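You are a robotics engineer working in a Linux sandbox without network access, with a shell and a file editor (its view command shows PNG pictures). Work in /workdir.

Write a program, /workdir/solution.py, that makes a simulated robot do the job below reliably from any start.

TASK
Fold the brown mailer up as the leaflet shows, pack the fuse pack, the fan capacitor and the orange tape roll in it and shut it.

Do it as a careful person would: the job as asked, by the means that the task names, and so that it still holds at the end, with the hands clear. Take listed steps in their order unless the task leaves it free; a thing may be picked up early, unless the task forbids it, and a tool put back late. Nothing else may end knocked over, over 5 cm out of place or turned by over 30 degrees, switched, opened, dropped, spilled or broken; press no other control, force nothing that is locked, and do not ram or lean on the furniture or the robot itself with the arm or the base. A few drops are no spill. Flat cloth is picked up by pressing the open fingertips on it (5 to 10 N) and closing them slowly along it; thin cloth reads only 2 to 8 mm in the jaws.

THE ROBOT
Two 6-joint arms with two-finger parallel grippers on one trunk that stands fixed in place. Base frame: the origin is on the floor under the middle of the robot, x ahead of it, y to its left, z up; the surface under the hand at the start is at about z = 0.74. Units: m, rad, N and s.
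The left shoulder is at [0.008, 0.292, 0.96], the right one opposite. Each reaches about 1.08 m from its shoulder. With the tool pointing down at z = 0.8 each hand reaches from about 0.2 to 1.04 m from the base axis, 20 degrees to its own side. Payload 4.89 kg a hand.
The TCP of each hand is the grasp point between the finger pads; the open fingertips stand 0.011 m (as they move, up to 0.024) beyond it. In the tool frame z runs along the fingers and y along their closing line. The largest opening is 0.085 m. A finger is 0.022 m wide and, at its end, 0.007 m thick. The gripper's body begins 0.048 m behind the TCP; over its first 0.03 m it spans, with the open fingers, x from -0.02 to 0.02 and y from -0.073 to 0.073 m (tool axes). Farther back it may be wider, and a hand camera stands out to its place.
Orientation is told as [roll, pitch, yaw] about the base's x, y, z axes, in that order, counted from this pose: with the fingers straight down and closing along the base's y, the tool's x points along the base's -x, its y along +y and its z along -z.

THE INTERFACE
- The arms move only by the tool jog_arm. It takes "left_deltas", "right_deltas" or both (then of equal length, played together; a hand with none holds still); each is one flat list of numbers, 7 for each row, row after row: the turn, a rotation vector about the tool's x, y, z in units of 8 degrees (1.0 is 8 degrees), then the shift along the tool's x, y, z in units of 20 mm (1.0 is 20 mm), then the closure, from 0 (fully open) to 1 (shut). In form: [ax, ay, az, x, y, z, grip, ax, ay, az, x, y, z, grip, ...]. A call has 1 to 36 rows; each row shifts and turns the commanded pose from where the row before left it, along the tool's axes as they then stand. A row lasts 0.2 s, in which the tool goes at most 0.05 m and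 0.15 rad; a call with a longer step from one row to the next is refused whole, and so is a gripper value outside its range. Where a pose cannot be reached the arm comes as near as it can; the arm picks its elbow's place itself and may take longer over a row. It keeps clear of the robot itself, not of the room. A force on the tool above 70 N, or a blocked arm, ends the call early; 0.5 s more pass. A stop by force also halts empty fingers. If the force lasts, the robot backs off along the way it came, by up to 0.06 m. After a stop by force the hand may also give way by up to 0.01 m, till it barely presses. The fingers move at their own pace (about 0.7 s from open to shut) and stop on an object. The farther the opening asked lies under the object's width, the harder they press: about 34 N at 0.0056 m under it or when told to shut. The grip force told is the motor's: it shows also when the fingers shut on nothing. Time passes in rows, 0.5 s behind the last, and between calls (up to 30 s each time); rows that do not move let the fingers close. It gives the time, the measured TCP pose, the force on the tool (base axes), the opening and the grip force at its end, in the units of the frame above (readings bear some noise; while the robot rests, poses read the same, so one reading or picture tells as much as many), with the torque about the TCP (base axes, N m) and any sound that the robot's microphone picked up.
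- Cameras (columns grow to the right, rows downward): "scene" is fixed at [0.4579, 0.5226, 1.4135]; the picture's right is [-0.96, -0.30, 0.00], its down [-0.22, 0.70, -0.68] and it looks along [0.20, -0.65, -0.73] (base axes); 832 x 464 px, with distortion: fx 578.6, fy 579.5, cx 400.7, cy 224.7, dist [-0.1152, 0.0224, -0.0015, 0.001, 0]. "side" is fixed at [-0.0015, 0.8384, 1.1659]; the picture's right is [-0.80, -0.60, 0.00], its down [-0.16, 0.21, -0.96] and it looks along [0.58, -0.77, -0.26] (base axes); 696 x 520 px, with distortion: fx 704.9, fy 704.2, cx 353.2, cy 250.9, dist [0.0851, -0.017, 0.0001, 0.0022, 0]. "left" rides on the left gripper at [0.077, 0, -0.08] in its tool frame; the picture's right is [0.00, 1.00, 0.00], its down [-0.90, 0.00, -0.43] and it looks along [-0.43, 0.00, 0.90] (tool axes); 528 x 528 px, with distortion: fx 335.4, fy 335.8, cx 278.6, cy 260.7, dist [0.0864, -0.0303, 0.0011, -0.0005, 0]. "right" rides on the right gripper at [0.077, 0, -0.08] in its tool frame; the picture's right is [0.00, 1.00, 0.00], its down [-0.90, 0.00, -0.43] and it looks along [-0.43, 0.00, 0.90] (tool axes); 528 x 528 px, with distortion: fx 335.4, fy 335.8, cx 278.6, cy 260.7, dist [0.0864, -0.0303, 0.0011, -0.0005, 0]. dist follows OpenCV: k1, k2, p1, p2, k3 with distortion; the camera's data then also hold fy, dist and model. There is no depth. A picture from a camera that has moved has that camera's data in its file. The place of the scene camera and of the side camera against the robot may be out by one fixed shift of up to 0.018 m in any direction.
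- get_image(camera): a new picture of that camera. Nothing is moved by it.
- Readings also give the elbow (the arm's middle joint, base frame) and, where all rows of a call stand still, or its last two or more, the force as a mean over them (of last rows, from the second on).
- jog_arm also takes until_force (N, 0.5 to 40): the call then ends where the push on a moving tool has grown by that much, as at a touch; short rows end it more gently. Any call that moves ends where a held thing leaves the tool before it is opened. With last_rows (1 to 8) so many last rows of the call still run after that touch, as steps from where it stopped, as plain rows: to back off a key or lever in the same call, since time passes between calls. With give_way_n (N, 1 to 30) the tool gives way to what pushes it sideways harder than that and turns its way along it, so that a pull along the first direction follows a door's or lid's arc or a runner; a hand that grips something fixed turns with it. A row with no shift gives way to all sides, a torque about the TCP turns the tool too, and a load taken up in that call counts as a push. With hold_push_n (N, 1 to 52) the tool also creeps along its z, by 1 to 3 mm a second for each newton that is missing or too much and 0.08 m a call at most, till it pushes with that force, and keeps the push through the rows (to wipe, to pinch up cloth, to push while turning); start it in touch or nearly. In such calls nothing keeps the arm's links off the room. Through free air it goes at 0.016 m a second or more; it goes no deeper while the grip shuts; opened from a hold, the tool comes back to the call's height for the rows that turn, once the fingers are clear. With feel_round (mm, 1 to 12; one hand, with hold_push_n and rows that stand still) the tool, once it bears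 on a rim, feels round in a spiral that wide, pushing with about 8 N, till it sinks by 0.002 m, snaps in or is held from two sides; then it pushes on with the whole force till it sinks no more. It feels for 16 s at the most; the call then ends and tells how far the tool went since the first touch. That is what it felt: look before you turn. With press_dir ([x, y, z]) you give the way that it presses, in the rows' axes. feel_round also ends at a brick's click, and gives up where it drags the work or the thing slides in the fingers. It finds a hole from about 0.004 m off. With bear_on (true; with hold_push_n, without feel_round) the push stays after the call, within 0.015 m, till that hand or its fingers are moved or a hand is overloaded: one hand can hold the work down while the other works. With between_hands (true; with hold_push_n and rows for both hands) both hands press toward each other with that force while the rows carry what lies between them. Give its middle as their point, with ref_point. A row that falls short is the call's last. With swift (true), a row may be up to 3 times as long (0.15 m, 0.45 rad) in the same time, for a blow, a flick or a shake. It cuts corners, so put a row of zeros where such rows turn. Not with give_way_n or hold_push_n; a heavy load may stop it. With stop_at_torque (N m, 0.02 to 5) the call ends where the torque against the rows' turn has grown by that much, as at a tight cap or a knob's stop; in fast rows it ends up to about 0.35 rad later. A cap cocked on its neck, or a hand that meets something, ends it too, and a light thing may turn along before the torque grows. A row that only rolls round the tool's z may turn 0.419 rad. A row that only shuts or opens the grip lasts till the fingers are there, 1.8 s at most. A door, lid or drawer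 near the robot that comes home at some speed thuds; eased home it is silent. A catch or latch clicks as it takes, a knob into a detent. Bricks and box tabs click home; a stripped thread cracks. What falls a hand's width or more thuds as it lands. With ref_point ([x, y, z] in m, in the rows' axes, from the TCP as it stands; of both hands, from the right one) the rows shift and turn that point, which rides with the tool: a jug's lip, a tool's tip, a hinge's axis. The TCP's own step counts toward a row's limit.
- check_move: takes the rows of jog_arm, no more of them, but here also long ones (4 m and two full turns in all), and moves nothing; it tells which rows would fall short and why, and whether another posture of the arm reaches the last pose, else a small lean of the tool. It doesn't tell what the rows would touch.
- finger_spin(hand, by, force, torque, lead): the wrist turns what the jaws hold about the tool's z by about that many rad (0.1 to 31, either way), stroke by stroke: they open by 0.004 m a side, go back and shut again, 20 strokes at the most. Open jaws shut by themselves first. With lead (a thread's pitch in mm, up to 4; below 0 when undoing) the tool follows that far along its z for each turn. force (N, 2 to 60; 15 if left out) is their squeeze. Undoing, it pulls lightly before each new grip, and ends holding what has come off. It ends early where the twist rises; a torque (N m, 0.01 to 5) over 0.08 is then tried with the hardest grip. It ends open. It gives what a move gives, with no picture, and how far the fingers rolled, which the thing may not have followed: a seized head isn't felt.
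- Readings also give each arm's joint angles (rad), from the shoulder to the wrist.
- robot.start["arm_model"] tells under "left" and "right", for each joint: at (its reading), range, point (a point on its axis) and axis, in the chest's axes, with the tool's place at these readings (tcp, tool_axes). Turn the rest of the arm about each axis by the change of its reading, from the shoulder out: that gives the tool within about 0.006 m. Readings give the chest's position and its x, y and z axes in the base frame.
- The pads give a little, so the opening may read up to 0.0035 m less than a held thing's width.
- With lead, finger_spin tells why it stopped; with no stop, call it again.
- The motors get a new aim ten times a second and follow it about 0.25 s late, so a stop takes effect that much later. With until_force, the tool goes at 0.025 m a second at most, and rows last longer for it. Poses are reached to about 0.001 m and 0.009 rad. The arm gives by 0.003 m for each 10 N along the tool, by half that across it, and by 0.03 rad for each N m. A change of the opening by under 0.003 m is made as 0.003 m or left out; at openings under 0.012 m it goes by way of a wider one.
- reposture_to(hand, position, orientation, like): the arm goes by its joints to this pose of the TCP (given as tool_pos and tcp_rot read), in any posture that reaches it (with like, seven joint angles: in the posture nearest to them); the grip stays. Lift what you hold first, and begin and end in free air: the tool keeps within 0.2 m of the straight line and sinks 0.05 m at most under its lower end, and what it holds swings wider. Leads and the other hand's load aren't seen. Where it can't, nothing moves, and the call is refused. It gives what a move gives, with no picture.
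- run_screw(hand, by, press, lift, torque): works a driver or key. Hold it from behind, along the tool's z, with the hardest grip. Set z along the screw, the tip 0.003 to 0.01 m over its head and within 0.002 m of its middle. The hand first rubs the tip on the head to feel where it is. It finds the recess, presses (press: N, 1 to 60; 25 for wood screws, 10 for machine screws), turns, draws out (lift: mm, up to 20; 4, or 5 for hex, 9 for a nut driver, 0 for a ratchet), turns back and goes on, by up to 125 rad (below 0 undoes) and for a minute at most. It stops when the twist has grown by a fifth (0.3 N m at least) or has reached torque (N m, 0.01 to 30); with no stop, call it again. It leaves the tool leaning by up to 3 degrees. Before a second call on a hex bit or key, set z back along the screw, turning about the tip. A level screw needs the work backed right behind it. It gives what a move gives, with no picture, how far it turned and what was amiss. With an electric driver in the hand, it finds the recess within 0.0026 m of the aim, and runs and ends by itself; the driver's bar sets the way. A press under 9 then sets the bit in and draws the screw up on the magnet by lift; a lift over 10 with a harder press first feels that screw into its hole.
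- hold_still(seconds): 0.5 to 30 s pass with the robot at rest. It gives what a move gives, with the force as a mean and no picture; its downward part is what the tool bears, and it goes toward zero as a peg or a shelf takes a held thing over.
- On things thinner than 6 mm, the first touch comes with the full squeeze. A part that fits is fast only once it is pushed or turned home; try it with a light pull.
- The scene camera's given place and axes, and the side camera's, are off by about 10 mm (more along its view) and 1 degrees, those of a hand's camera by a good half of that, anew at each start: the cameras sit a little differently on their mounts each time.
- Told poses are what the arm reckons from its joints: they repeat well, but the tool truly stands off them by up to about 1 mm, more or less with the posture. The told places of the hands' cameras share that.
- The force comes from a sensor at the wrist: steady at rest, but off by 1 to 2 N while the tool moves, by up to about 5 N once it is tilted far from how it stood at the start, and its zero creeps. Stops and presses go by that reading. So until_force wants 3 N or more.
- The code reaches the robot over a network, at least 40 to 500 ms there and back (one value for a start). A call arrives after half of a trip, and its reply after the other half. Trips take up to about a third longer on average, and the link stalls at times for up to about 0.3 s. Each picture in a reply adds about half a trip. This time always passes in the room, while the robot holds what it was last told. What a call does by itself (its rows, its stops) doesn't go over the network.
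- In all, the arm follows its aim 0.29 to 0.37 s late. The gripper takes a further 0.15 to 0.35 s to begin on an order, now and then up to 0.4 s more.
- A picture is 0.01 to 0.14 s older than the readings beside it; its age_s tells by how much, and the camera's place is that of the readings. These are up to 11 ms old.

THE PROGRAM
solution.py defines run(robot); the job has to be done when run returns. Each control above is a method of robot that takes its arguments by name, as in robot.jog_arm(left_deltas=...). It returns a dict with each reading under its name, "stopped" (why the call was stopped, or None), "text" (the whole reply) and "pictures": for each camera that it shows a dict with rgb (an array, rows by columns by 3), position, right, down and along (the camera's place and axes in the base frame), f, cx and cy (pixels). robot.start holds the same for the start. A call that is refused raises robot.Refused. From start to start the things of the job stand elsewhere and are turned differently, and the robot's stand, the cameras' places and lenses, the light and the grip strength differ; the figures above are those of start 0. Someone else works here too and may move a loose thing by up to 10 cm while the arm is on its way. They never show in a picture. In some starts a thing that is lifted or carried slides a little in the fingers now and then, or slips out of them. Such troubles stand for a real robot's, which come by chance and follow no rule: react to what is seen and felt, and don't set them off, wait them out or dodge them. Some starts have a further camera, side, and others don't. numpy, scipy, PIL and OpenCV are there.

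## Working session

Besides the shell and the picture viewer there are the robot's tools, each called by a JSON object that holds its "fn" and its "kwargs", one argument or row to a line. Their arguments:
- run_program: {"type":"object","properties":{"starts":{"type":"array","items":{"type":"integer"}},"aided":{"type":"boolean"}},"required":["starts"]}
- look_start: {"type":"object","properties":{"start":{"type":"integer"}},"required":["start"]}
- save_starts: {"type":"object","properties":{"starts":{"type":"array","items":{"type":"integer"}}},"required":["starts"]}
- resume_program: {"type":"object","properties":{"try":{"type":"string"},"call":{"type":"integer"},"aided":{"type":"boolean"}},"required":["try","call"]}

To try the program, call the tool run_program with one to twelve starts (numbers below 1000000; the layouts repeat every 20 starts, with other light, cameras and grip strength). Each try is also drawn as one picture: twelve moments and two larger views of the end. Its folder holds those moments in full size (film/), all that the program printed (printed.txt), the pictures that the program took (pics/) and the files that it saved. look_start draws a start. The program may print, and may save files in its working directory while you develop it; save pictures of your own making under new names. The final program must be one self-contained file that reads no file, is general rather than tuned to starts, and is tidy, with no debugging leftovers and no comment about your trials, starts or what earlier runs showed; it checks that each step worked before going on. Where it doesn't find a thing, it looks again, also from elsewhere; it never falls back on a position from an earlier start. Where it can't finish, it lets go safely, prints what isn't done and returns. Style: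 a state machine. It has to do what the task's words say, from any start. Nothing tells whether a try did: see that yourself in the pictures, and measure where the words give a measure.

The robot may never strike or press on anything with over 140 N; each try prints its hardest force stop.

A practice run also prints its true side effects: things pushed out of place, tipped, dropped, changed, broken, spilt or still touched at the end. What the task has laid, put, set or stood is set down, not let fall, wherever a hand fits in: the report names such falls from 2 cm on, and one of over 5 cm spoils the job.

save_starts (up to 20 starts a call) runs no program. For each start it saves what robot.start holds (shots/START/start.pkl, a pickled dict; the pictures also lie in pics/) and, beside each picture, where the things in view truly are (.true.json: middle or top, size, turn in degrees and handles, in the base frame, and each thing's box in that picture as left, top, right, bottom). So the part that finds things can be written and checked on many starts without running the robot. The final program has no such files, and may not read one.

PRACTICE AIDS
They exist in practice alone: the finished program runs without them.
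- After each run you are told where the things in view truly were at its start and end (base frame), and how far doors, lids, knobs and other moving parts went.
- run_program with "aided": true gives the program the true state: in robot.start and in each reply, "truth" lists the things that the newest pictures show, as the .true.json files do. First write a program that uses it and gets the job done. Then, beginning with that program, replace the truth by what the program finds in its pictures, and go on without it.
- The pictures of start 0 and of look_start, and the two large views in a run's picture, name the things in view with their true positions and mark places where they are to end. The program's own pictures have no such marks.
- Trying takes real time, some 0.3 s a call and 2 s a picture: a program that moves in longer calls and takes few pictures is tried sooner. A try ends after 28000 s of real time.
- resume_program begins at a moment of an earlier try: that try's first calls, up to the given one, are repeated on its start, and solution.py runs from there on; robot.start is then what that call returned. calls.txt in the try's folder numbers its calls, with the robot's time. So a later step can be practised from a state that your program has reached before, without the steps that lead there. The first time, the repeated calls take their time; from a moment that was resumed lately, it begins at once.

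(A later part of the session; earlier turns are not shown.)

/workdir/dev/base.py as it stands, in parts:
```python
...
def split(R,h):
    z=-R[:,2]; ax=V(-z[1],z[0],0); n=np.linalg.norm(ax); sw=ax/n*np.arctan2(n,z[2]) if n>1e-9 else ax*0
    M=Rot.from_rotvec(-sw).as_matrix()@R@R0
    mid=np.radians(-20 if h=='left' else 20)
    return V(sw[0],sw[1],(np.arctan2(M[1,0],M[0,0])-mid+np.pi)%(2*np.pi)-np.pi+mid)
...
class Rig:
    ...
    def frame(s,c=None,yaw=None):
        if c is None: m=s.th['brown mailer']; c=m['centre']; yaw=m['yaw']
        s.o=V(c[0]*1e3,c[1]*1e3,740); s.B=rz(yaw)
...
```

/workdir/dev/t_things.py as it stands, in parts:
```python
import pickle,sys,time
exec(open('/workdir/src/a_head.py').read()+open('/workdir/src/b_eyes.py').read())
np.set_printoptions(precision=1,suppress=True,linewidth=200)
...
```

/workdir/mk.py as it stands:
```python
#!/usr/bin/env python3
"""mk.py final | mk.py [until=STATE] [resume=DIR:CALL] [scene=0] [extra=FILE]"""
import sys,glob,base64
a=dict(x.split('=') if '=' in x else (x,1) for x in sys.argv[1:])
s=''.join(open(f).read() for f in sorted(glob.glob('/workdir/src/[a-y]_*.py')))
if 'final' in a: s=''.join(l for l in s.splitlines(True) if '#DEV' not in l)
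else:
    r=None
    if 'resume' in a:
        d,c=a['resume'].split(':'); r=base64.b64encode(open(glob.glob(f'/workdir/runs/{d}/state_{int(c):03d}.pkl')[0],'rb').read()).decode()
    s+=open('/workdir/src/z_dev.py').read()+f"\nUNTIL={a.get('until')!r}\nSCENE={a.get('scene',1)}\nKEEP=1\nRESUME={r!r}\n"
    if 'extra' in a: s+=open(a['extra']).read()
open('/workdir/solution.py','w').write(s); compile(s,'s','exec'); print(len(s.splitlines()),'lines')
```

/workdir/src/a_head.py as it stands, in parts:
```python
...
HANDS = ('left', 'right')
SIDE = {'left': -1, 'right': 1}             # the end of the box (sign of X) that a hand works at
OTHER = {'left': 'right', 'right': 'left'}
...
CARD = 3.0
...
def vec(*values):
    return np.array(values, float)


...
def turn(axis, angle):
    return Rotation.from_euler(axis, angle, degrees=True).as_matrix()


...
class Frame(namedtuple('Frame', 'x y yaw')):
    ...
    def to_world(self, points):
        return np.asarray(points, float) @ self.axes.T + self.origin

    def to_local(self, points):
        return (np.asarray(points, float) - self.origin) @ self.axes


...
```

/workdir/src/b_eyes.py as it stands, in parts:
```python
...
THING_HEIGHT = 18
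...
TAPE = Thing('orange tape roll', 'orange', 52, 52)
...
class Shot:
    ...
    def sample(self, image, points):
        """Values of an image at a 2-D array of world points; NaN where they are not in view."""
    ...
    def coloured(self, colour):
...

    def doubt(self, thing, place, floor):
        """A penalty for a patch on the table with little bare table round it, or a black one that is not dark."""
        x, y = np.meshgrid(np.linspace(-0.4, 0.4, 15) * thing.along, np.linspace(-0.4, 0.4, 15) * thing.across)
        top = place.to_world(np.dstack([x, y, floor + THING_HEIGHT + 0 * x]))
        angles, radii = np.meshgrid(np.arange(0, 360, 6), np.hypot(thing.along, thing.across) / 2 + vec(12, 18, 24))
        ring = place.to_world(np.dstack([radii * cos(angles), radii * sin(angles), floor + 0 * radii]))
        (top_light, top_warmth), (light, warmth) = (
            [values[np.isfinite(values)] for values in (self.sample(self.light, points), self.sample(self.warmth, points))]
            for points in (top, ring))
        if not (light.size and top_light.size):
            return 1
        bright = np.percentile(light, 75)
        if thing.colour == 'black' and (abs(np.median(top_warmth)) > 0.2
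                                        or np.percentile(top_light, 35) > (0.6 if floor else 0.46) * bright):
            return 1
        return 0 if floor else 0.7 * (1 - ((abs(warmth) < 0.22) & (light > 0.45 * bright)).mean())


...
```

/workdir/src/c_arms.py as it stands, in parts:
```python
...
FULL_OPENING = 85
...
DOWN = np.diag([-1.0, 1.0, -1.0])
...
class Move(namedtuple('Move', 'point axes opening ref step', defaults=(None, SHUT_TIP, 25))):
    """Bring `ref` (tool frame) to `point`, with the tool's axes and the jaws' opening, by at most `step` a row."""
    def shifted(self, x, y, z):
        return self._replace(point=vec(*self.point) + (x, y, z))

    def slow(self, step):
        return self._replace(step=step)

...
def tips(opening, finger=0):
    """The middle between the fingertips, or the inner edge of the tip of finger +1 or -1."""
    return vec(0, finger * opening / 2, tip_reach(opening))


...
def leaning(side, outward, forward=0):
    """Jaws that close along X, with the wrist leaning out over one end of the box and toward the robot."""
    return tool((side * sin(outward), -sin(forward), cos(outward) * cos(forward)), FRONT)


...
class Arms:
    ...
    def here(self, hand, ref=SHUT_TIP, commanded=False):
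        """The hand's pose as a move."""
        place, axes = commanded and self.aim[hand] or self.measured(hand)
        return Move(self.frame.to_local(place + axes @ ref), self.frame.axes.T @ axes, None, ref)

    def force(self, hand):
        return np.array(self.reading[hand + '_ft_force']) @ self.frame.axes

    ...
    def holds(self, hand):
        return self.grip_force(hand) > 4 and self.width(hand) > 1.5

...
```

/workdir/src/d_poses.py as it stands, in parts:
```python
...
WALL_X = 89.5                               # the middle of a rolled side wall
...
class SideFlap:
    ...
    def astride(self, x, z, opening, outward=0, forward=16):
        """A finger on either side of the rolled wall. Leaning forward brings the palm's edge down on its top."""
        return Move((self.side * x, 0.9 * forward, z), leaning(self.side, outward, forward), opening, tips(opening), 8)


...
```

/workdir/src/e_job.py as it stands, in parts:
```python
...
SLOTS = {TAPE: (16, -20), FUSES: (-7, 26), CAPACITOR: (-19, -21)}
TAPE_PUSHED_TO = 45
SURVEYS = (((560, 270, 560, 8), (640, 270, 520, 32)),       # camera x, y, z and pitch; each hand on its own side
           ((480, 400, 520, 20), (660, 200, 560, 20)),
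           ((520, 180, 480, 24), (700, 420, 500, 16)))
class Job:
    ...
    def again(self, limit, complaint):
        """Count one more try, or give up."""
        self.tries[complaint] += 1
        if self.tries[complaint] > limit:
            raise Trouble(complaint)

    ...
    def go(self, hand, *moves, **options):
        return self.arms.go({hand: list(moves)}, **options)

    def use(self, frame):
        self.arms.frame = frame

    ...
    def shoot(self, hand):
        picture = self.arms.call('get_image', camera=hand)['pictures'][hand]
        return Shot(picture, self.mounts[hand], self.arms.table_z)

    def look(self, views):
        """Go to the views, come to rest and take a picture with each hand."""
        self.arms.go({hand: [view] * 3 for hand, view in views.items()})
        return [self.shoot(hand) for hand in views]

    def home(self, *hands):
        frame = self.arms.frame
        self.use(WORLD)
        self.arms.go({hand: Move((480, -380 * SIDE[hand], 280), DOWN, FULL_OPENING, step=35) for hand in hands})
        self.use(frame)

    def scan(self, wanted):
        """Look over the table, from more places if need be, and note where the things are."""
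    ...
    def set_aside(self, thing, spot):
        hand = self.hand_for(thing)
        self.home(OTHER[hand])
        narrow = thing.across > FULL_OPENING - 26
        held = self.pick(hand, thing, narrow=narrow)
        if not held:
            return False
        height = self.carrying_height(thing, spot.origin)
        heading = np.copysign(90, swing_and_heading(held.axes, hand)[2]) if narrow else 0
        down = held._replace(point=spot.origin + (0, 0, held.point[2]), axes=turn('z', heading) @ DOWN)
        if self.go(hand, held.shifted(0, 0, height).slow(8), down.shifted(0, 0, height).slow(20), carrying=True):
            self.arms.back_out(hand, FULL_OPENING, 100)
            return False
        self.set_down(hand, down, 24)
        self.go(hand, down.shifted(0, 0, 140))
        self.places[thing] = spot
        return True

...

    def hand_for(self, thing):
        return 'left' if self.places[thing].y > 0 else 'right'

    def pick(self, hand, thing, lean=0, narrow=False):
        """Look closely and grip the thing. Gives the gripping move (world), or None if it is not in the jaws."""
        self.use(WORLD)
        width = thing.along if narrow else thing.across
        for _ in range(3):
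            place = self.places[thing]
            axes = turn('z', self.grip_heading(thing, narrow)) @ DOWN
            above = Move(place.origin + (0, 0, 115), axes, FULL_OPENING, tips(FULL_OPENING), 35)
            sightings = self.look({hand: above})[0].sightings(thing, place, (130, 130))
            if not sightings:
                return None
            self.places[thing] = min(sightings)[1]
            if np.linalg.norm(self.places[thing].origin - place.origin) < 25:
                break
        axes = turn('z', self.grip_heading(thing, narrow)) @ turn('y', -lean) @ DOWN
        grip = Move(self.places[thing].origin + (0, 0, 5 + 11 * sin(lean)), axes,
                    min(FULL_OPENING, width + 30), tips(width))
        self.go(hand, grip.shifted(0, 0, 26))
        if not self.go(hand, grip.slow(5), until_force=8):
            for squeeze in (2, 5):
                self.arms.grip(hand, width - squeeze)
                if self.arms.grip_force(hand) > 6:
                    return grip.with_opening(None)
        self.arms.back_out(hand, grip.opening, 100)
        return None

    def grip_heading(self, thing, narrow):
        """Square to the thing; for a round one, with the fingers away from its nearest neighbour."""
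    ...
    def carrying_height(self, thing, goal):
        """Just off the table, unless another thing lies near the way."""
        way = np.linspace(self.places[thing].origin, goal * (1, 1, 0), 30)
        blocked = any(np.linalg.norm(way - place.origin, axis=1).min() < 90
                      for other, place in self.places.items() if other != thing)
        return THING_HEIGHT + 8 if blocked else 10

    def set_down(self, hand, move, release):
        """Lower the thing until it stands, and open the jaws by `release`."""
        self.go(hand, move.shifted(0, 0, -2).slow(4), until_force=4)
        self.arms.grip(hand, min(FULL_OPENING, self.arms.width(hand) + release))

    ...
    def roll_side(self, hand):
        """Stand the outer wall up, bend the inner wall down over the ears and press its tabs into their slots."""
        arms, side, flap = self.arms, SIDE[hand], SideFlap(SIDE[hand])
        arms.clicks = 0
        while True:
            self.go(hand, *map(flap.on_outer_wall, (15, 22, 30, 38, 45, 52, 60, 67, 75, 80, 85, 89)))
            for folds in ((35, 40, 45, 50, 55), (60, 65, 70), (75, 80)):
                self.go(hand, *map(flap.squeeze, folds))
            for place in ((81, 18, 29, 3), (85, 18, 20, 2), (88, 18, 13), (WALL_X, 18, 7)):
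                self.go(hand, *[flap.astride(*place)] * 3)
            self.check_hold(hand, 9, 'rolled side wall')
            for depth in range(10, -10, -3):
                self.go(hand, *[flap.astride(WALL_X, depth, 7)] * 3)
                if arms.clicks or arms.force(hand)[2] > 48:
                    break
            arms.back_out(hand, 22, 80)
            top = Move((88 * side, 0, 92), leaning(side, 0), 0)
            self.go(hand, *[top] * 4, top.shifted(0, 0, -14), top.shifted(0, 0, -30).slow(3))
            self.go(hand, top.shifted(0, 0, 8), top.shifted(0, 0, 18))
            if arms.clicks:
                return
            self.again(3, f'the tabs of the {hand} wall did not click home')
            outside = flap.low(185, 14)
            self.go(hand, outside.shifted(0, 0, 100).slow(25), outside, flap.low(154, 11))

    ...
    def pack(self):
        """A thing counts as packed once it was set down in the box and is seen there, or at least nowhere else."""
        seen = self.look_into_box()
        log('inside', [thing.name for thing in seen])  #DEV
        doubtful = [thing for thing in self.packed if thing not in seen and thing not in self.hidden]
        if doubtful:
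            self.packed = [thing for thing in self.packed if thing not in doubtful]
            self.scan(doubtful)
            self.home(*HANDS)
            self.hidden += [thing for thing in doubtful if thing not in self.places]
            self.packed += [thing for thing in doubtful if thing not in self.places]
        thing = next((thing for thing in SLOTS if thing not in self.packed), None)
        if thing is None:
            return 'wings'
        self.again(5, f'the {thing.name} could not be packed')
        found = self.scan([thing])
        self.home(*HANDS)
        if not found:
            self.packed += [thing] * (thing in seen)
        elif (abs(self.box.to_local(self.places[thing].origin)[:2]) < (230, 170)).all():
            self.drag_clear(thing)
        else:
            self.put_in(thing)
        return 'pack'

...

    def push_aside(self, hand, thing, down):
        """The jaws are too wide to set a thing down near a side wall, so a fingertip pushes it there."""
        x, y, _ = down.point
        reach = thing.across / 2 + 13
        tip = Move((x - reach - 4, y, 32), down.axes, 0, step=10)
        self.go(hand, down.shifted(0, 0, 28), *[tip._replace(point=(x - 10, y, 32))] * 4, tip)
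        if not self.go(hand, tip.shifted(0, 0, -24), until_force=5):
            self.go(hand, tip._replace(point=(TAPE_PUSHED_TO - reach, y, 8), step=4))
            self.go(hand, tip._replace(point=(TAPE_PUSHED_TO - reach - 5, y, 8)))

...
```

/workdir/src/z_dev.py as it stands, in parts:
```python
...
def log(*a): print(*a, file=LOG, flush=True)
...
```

{"fn": "resume_program", "kwargs": {
  "try": "runs/046_start22",
  "call": 269,
  "aided": true
}}

```text
start 22: the program ran to its end; ended at 716 s after 57 calls; force stops 0; side effects: none; picture: runs/047_start22/film.png
truly, at the start (base frame, m): brown mailer middle [0.622, -0.076, 0.741], turned -67.0 degrees; fuse pack middle [0.741, 0.404, 0.749], turned -167.0 degrees; brown mailer inside top [0.626, -0.075, 0.743], turned -67.0 degrees; fan capacitor middle [0.609, -0.319, 0.749], turned 147.0 degrees; orange tape roll middle [0.833, -0.351, 0.749], turned -52.0 degrees; brown mailer left inner wall middle [0.541, 0.116, 0.741], turned to 0.0 degrees (shut 90.0, open 0.0); brown mailer left wall top middle [0.556, 0.08, 0.741], turned to 0.0 degrees (shut 90.0, open 0.0); brown mailer right inner wall middle [0.704, -0.269, 0.741], turned to 0.0 degrees (shut 90.0, open 0.0); brown mailer left outer wall middle [0.572, 0.043, 0.741], turned to -0.0 degrees (shut 90.0, open 0.0); brown mailer right front ear middle [0.585, -0.216, 0.741], turned to -0.0 degrees (shut 90.0, open 0.0); brown mailer right wall top middle [0.689, -0.233, 0.741], turned to 0.0 degrees (shut 90.0, open 0.0); brown mailer left back ear middle [0.66, 0.063, 0.741], turned to 0.0 degrees (shut 90.0, open 0.0); brown mailer left front ear middle [0.496, -0.006, 0.741], turned to -0.0 degrees (shut 90.0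, open 0.0); brown mailer right outer wall middle [0.673, -0.196, 0.741], turned to -0.0 degrees (shut 90.0, open 0.0); brown mailer left lid wing middle [0.745, 0.094, 0.741], turned to 0.0 degrees (shut 90.0, open 0.0); brown mailer back wall middle [0.706, -0.041, 0.741], turned to -0.0 degrees (shut 90.0, open 0.0)
truly, at the end (base frame, m): brown mailer middle [0.561, 0.0, 0.741], turned -90.0 degrees; fuse pack middle [0.588, 0.008, 0.752], turned -90.0 degrees; brown mailer inside top [0.565, 0.0, 0.743], turned -90.0 degrees; fan capacitor middle [0.54, 0.019, 0.752], turned 90.0 degrees; orange tape roll middle [0.541, -0.047, 0.752], turned -46.0 degrees; brown mailer left lid wing middle [0.623, 0.11, 0.866], turned to 0.0 degrees (shut 90.0, open 0.0); brown mailer right lid wing middle [0.624, -0.109, 0.866], turned to 0.2 degrees (shut 90.0, open 0.0); brown mailer left wall top middle [0.561, 0.09, 0.814], turned to 93.3 degrees (shut 90.0, open 0.0); brown mailer right wall top middle [0.561, -0.09, 0.814], turned to 91.9 degrees (shut 90.0, open 0.0); brown mailer left front ear middle [0.531, 0.09, 0.777], turned to 89.7 degrees (shut 90.0, open 0.0); brown mailer right front ear middle [0.531, -0.09, 0.777], turned to 89.5 degrees (shut 90.0, open 0.0); brown mailer left outer wall middle [0.561, 0.094, 0.778], turned to 89.6 degrees (shut 90.0, open 0.0); brown mailer right outer wall middle [0.561, -0.093, 0.778], turned to 89.6 degrees (shut 90.0, open 0.0); brown mailer left inner wall middle [0.561, 0.087, 0.778], turned to 86.1 degrees (shut 90.0, open 0.0); brown mailer right inner wall middle [0.561, -0.086, 0.778], turned to 87.5 degrees (shut 90.0, open 0.0); brown mailer left back ear middle [0.591, 0.09, 0.777], turned to 89.5 degrees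 (shut 90.0, open 0.0)
truly, parts that move: brown mailer left inner wall turns from 90 (shut) to 0 (open) degrees: 0 at the start, 0 to 109.6 on the way, 86.1 at the end; brown mailer left wall top turns from 90 (shut) to 0 (open) degrees: 0 at the start, 0 to 99.1 on the way, 93.3 at the end; brown mailer right inner wall turns from 90 (shut) to 0 (open) degrees: 0 at the start, 0 to 115.5 on the way, 87.5 at the end; brown mailer left outer wall turns from 90 (shut) to 0 (open) degrees: -0 at the start, -2.7 to 90.5 on the way, 89.6 at the end; brown mailer right front ear turns from 90 (shut) to 0 (open) degrees: -0 at the start, -0 to 170.4 on the way, 89.5 at the end; brown mailer right wall top turns from 90 (shut) to 0 (open) degrees: 0 at the start, 0 to 94.3 on the way, 91.9 at the end; brown mailer left back ear turns from 90 (shut) to 0 (open) degrees: 0 at the start, -12.2 to 167.2 on the way, 89.5 at the end; brown mailer left front ear turns from 90 (shut) to 0 (open) degrees: -0 at the start, -0 to 170.2 on the way, 89.7 at the end
dev stop
```

```bash
cd /workdir; ./lg '047*' 'pick|put_in|lower_in|set_down| pic (left|right)' 40 150 | tail -22; python3 - <<'E'
import pickle,glob,cv2,numpy as np,re
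L=open('/workdir/runs/047_start22/log.txt').read().split('\n')
ns=[int(L[i].split()[0]) for i in range(1,len(L)-1) if ' pic right' in L[i] and ('put_in' in L[i+1] or 'lower_in' in L[i+1])]
print(ns)
im=np.hstack([pickle.load(open(f'/workdir/runs/047_start22/pic_{n:03d}.pkl','rb'))[1]['rgb'] for n in ns])
cv2.imwrite('/workdir/dev/v.png',im[...,::-1])
E
```

```text
295 pic right
298 pic left
299 pic right
301 pic left
302 pic right
304 pick:972 r[577 -250 115]w85.1/0 F[0 0 -1][0 1 -1] F90 B89 L-7 lt93 ro90 rt92 ri88 |[1 -2 1] 
305 pic right
306 pick:981 r[575 -247 32]e[0 0 1]w77.3/0 F[0 0 0][0 1 0] F90 B89 L-7 li86 ro90 rt92 ri88 |[1 -2 1] 
307 pick:982 r[576 -247 5]w77.3/0 F[0 0 -1][0 1 -1] F90 B89 L-7 li86 ro90 rt92 ri88 |[1 -2 1] 
308 pick:984 r[576 -247 3]w46.9/17 F[0 0 0][0 1 0] F90 B89 L-7 li86 ro90 rt92 ri88 |[1 -2 1] 
309 pic right
310 put_in:1250 r[576 -247 15]w46.9/18 F[0 0 0][0 1 -1] F90 B89 L-7 li86 ro90 rt92 ri88 |[1 -2 1] 
311 put_in:1255 r[-19 -21 102]e[0 0 1]w46.9/18 F[0 0 0][0 0 -1] F90 B89 L-7 lo90 lt93 li86 rt92 |[1 -2 1] 
312 pic right
313 lower_in:1265 r[-19 -23 33]w46.9/18 F[0 0 0][-1 0 -1] F90 B89 L-7 lo90 lt93 li86 rt92 ri88 |[1 -2 1] 
314 set_down:1008 r[-19 -20 8]e[0 1 2]w46.9/18 F[0 0 0][-1 0 -1] F90 B89 lo90 lt93 li86 ro90 rt92 ri88 |[1 -2 1] stopped in row 7 (right hand): TOUCH
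315 set_down:1009 r[-19 -21 6]w53.9/0 F[0 0 0][-1 0 -1] F90 B89 lo90 lt93 li86 ro90 rt92 ri88 |[1 -2 1] 
316 lower_in:1270 r[-18 -21 125]e[1 0 0]w53.9/0 F[0 0 0][-1 0 -1] F90 B89 L-7 lo90 lt93 li86 rt92 |[1 -2 1] 
317 put_in:1258 r[-19 -21 130]w53.9/0 F[0 0 0][-1 0 -1] F90 B89 L-7 lo90 lt93 li86 rt92 |[1 -2 1] 
318 put_in:1259 r[230 -41 200]e[0 -1 0]w53.9/0 F[0 0 -1][-1 0 -1] F90 B89 L-7 ro90 rt92 ri88 |[1 -2 1] 
319 put_in:1260 r[480 -379 280]e[0 1 0]w85.1/0 F[0 0 0][0 1 -1] lo90 lt93 li86 ro90 rt92 ri88 |[1 -2 1] 
323 pic right
[286, 309, 312]
```

View /workdir/dev/v.png

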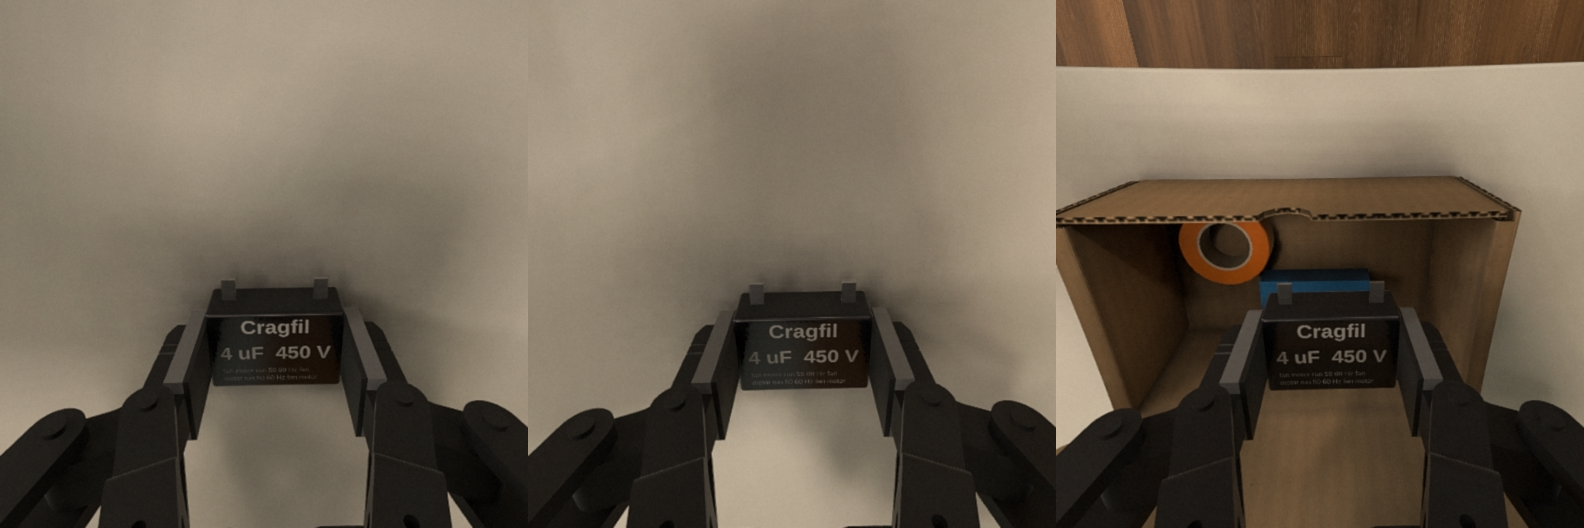

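```bash
cd /workdir; python3 - <<'E'
p='src/e_job.py'; s=open(p).read()
def rep(a,b):
    global s
    assert s.count(a)==1,(s.count(a),a); s=s.replace(a,b)
rep("""        for _ in range(3):
            place = self.places[thing]
            axes = turn('z', self.grip_heading(thing, narrow)) @ DOWN
            above = Move(place.origin + (0, 0, 115), axes, FULL_OPENING, tips(FULL_OPENING), 35)
            sightings = self.look({hand: above})[0].sightings(thing, place, (130, 130))
            if not sightings:
                return None
            self.places[thing] = min(sightings)[1]
            if np.linalg.norm(self.places[thing].origin - place.origin) < 25:
                break
        axes""","""        place, axes = self.places[thing], turn('z', self.grip_heading(thing, narrow)) @ DOWN
        above = Move(place.origin + (0, 0, 115), axes, FULL_OPENING, tips(FULL_OPENING), 35)
        sightings = self.look({hand: above})[0].sightings(thing, place, (130, 130))
        if not sightings or np.linalg.norm(min(sightings)[1].origin - place.origin) > 35:
            return None
        self.places[thing] = min(sightings)[1]
        axes""")
rep("""    def hand_for(self, thing):
        return 'left' if self.places[thing].y > 0 else 'right'

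""","")
rep("""        hand = self.hand_for(thing)
        self.home(OTHER[hand])
        narrow""","""        hand = 'left' if self.places[thing].y > 0 else 'right'
        self.home(OTHER[hand])
        narrow""")
a=s.index("        self.again(5, f'the {thing.name} could not be packed')"); b=s.index("    def push_aside(")
s=s[:a]+'''        self.again(9, f'the {thing.name} could not be packed')
        found = self.scan([thing])
        self.home(*HANDS)
        if found:
            x, y, _ = self.box.to_local(self.places[thing].origin)
            hand = 'right' if x > 0 else 'left'
            if abs(x) < 230 and -170 < y < 260:
                self.drag_clear(hand, x, y)
            else:
                self.put_in(hand, thing, x, y)
            self.home(hand)
        elif thing in seen:
            self.packed.append(thing)
        return 'pack'

    def drag_clear(self, hand, x, y):
        """A fingertip draws a thing that lies close to the box out to where the hand fits round it."""
        self.use(self.box)
        above = Move((x, y, THING_HEIGHT + 15), leaning(SIDE[hand], 35), 0, step=10)
        self.go(hand, above._replace(point=(280 * SIDE[hand], y, 130), step=30), above.shifted(0, 0, 20), above)
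        self.go(hand, above._replace(point=(x, y, 8), step=3), until_force=5)
        pressing = self.arms.here(hand).shifted(0, 0, -1.5).slow(6)
        self.go(hand, pressing, pressing.shifted(270 * SIDE[hand] - x, 0, 0))
        self.go(hand, self.arms.here(hand).shifted(0, 0, 100))

    def put_in(self, hand, thing, from_x, from_y):
        """Carry the thing low round the lid's wing, then over the side wall and down into its place."""
        side, (x, y) = SIDE[hand], SLOTS[thing]
        lean = 16 if y > 0 else 0
        held = self.pick(hand, thing, lean)
        if not held:
            return
        z, height = held.point[2], self.carrying_height(thing, self.box.to_world(vec(250 * side, -20, 0)))
        self.go(hand, held.shifted(0, 0, height).slow(8), carrying=True)
        self.use(self.box)
        down = Move((x, y, z + CARD), leaning(side, 0, lean), None, held.ref, 15)
        way = [down._replace(point=point) for point in (
            (max(250, abs(from_x)) * side, from_y, z + height), (250 * side, -20, z + height),
            (160 * side, -20, z + OVER_RIM), (x, min(y, 0), z + OVER_RIM))]
        if self.arms.holds(hand) and not self.go(hand, *way, carrying=True):
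            if self.has_slid(hand, thing, way[-1]) or not self.lower_in(hand, thing, down):
                self.take_back(hand, way[-1], z)
        self.go(hand, self.arms.here(hand).shifted(0, 0, max(0, 130 - self.arms.here(hand).point[2])))
        self.go(hand, self.arms.here(hand)._replace(point=(250 * side, -40, 200)))

    def has_slid(self, hand, thing, over):
        """Whether the thing sits so far off in the jaws that it is worth gripping it anew."""
        top = vec(*over.point[:2], OVER_RIM + THING_HEIGHT)
        off = abs(self.shoot(hand).far_edge(thing, self.box, top) - thing.along / 2)
        log('in hand', thing.name, self.shoot(hand).far_edge(thing, self.box, top) - thing.along / 2)  #DEV
        self.tries[thing] += off > 50
        return off > 50 and self.tries[thing] <= 2

    def lower_in(self, hand, thing, down):
        """Lower the thing into the box. Tells whether it got past the rim."""
        x, y, _ = down.point
        if self.go(hand, down.shifted(0, -2, 62), down.shifted(0, -2, 25), until_force=8, carrying=True):
            return False
        self.set_down(hand, down, 7)
        self.packed.append(thing)
        if thing == TAPE:
            self.push_aside(hand, thing, down)
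        self.go(hand, self.arms.here(hand)._replace(point=(x, min(y, 0), 125)))
        return True

    def take_back(self, hand, over, z):
        """Set what the hand still holds on the table beside the box."""
        aside = over._replace(point=(290 * SIDE[hand], -20, z))
        if self.arms.holds(hand) and not self.go(
                hand, over, aside.shifted(-130 * SIDE[hand], 0, OVER_RIM), aside.shifted(0, 0, 30), carrying=True):
            self.set_down(hand, aside, 24)

'''+s[b:]
rep("TAPE_PUSHED_TO = 45\n","TAPE_PUSHED_TO = 45\nOVER_RIM = 96               # a thing's foot is carried over the box at this height\n")
rep("""            for depth in range(10, -10, -3):
                self.go(hand, *[flap.astride(WALL_X, depth, 7)] * 3)
                if arms.clicks or arms.force(hand)[2] > 48:
                    break""","""            for depth in range(10, -16, -3):
                self.go(hand, *[flap.astride(WALL_X, depth, 7)] * 3)
                if arms.clicks or arms.force(hand)[2] > 48:
                    break""")
rep("""            self.go(hand, *[top] * 4, top.shifted(0, 0, -14), top.shifted(0, 0, -30).slow(3))
""","""            self.go(hand, *[top] * 4, top.shifted(0, 0, -14), top.shifted(0, 0, -30).slow(3))
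            if arms.clicks and arms.here(hand).point[2] > 75:
                self.go(hand, *[top.shifted(0, 0, -37).slow(3)] * 4)
""")
open(p,'w').write(s)
p='src/b_eyes.py'; s=open(p).read()
rep("""    def doubt(self, thing""","""    def far_edge(self, thing, frame, top):
        \"\"\"How far a thing between the jaws reaches along the frame's y from `top`, the place of its top's middle.\"\"\"
        x, y = np.meshgrid(np.arange(-6, 7.0), np.arange(0, thing.along / 2 + 14, 0.5))
        strip = self.sample(self.coloured(thing.colour).astype(np.float32), frame.to_world(np.dstack([x, y, 0 * x]) + top))
        return y[(strip > 0.5).mean(axis=1) > 0.5, 0].max(initial=0)

    def doubt(self, thing""")
open(p,'w').write(s)
E
grep -h "roll_side" runs/046_start{22,26,39}/log.txt | grep -E "\[-?8[0-9] -?[0-9] 7[0-9]\]" | cut -c1-90; ./mk.py
```

```text
131 roll_side:1144 r[87 0 76]e[-1 0 14]w0.0/29 F[1 2 0][-1 -8 32] F90 B88 L-7 rfe90 rbe90 
165 roll_side:1144 l[-86 1 75]e[2 1 13]w0.0/29 F[0 -6 30][0 1 -2] lfe90 lbe90 lo90 lt94 li
128 roll_side:1144 r[87 0 76]e[-1 0 14]w0.0/11 F[0 2 0][1 -10 32] F90 B88 L-10 rfe90 rbe90
161 roll_side:1144 l[-87 0 75]e[1 0 13]w0.0/11 F[-1 -7 31][0 2 0] lfe90 lbe90 lo90 lt94 li
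156 roll_side:1144 r[86 1 75]e[-2 1 13]w0.0/23 F[-1 4 2][0 -5 32] F90 B88 L-7 rfe90 rbe90 
189 roll_side:1144 l[-87 0 75]e[1 0 13]w0.0/23 F[-2 -5 30][0 2 -1] lfe90 lbe90 lo90 lt94 l
1449 lines
```

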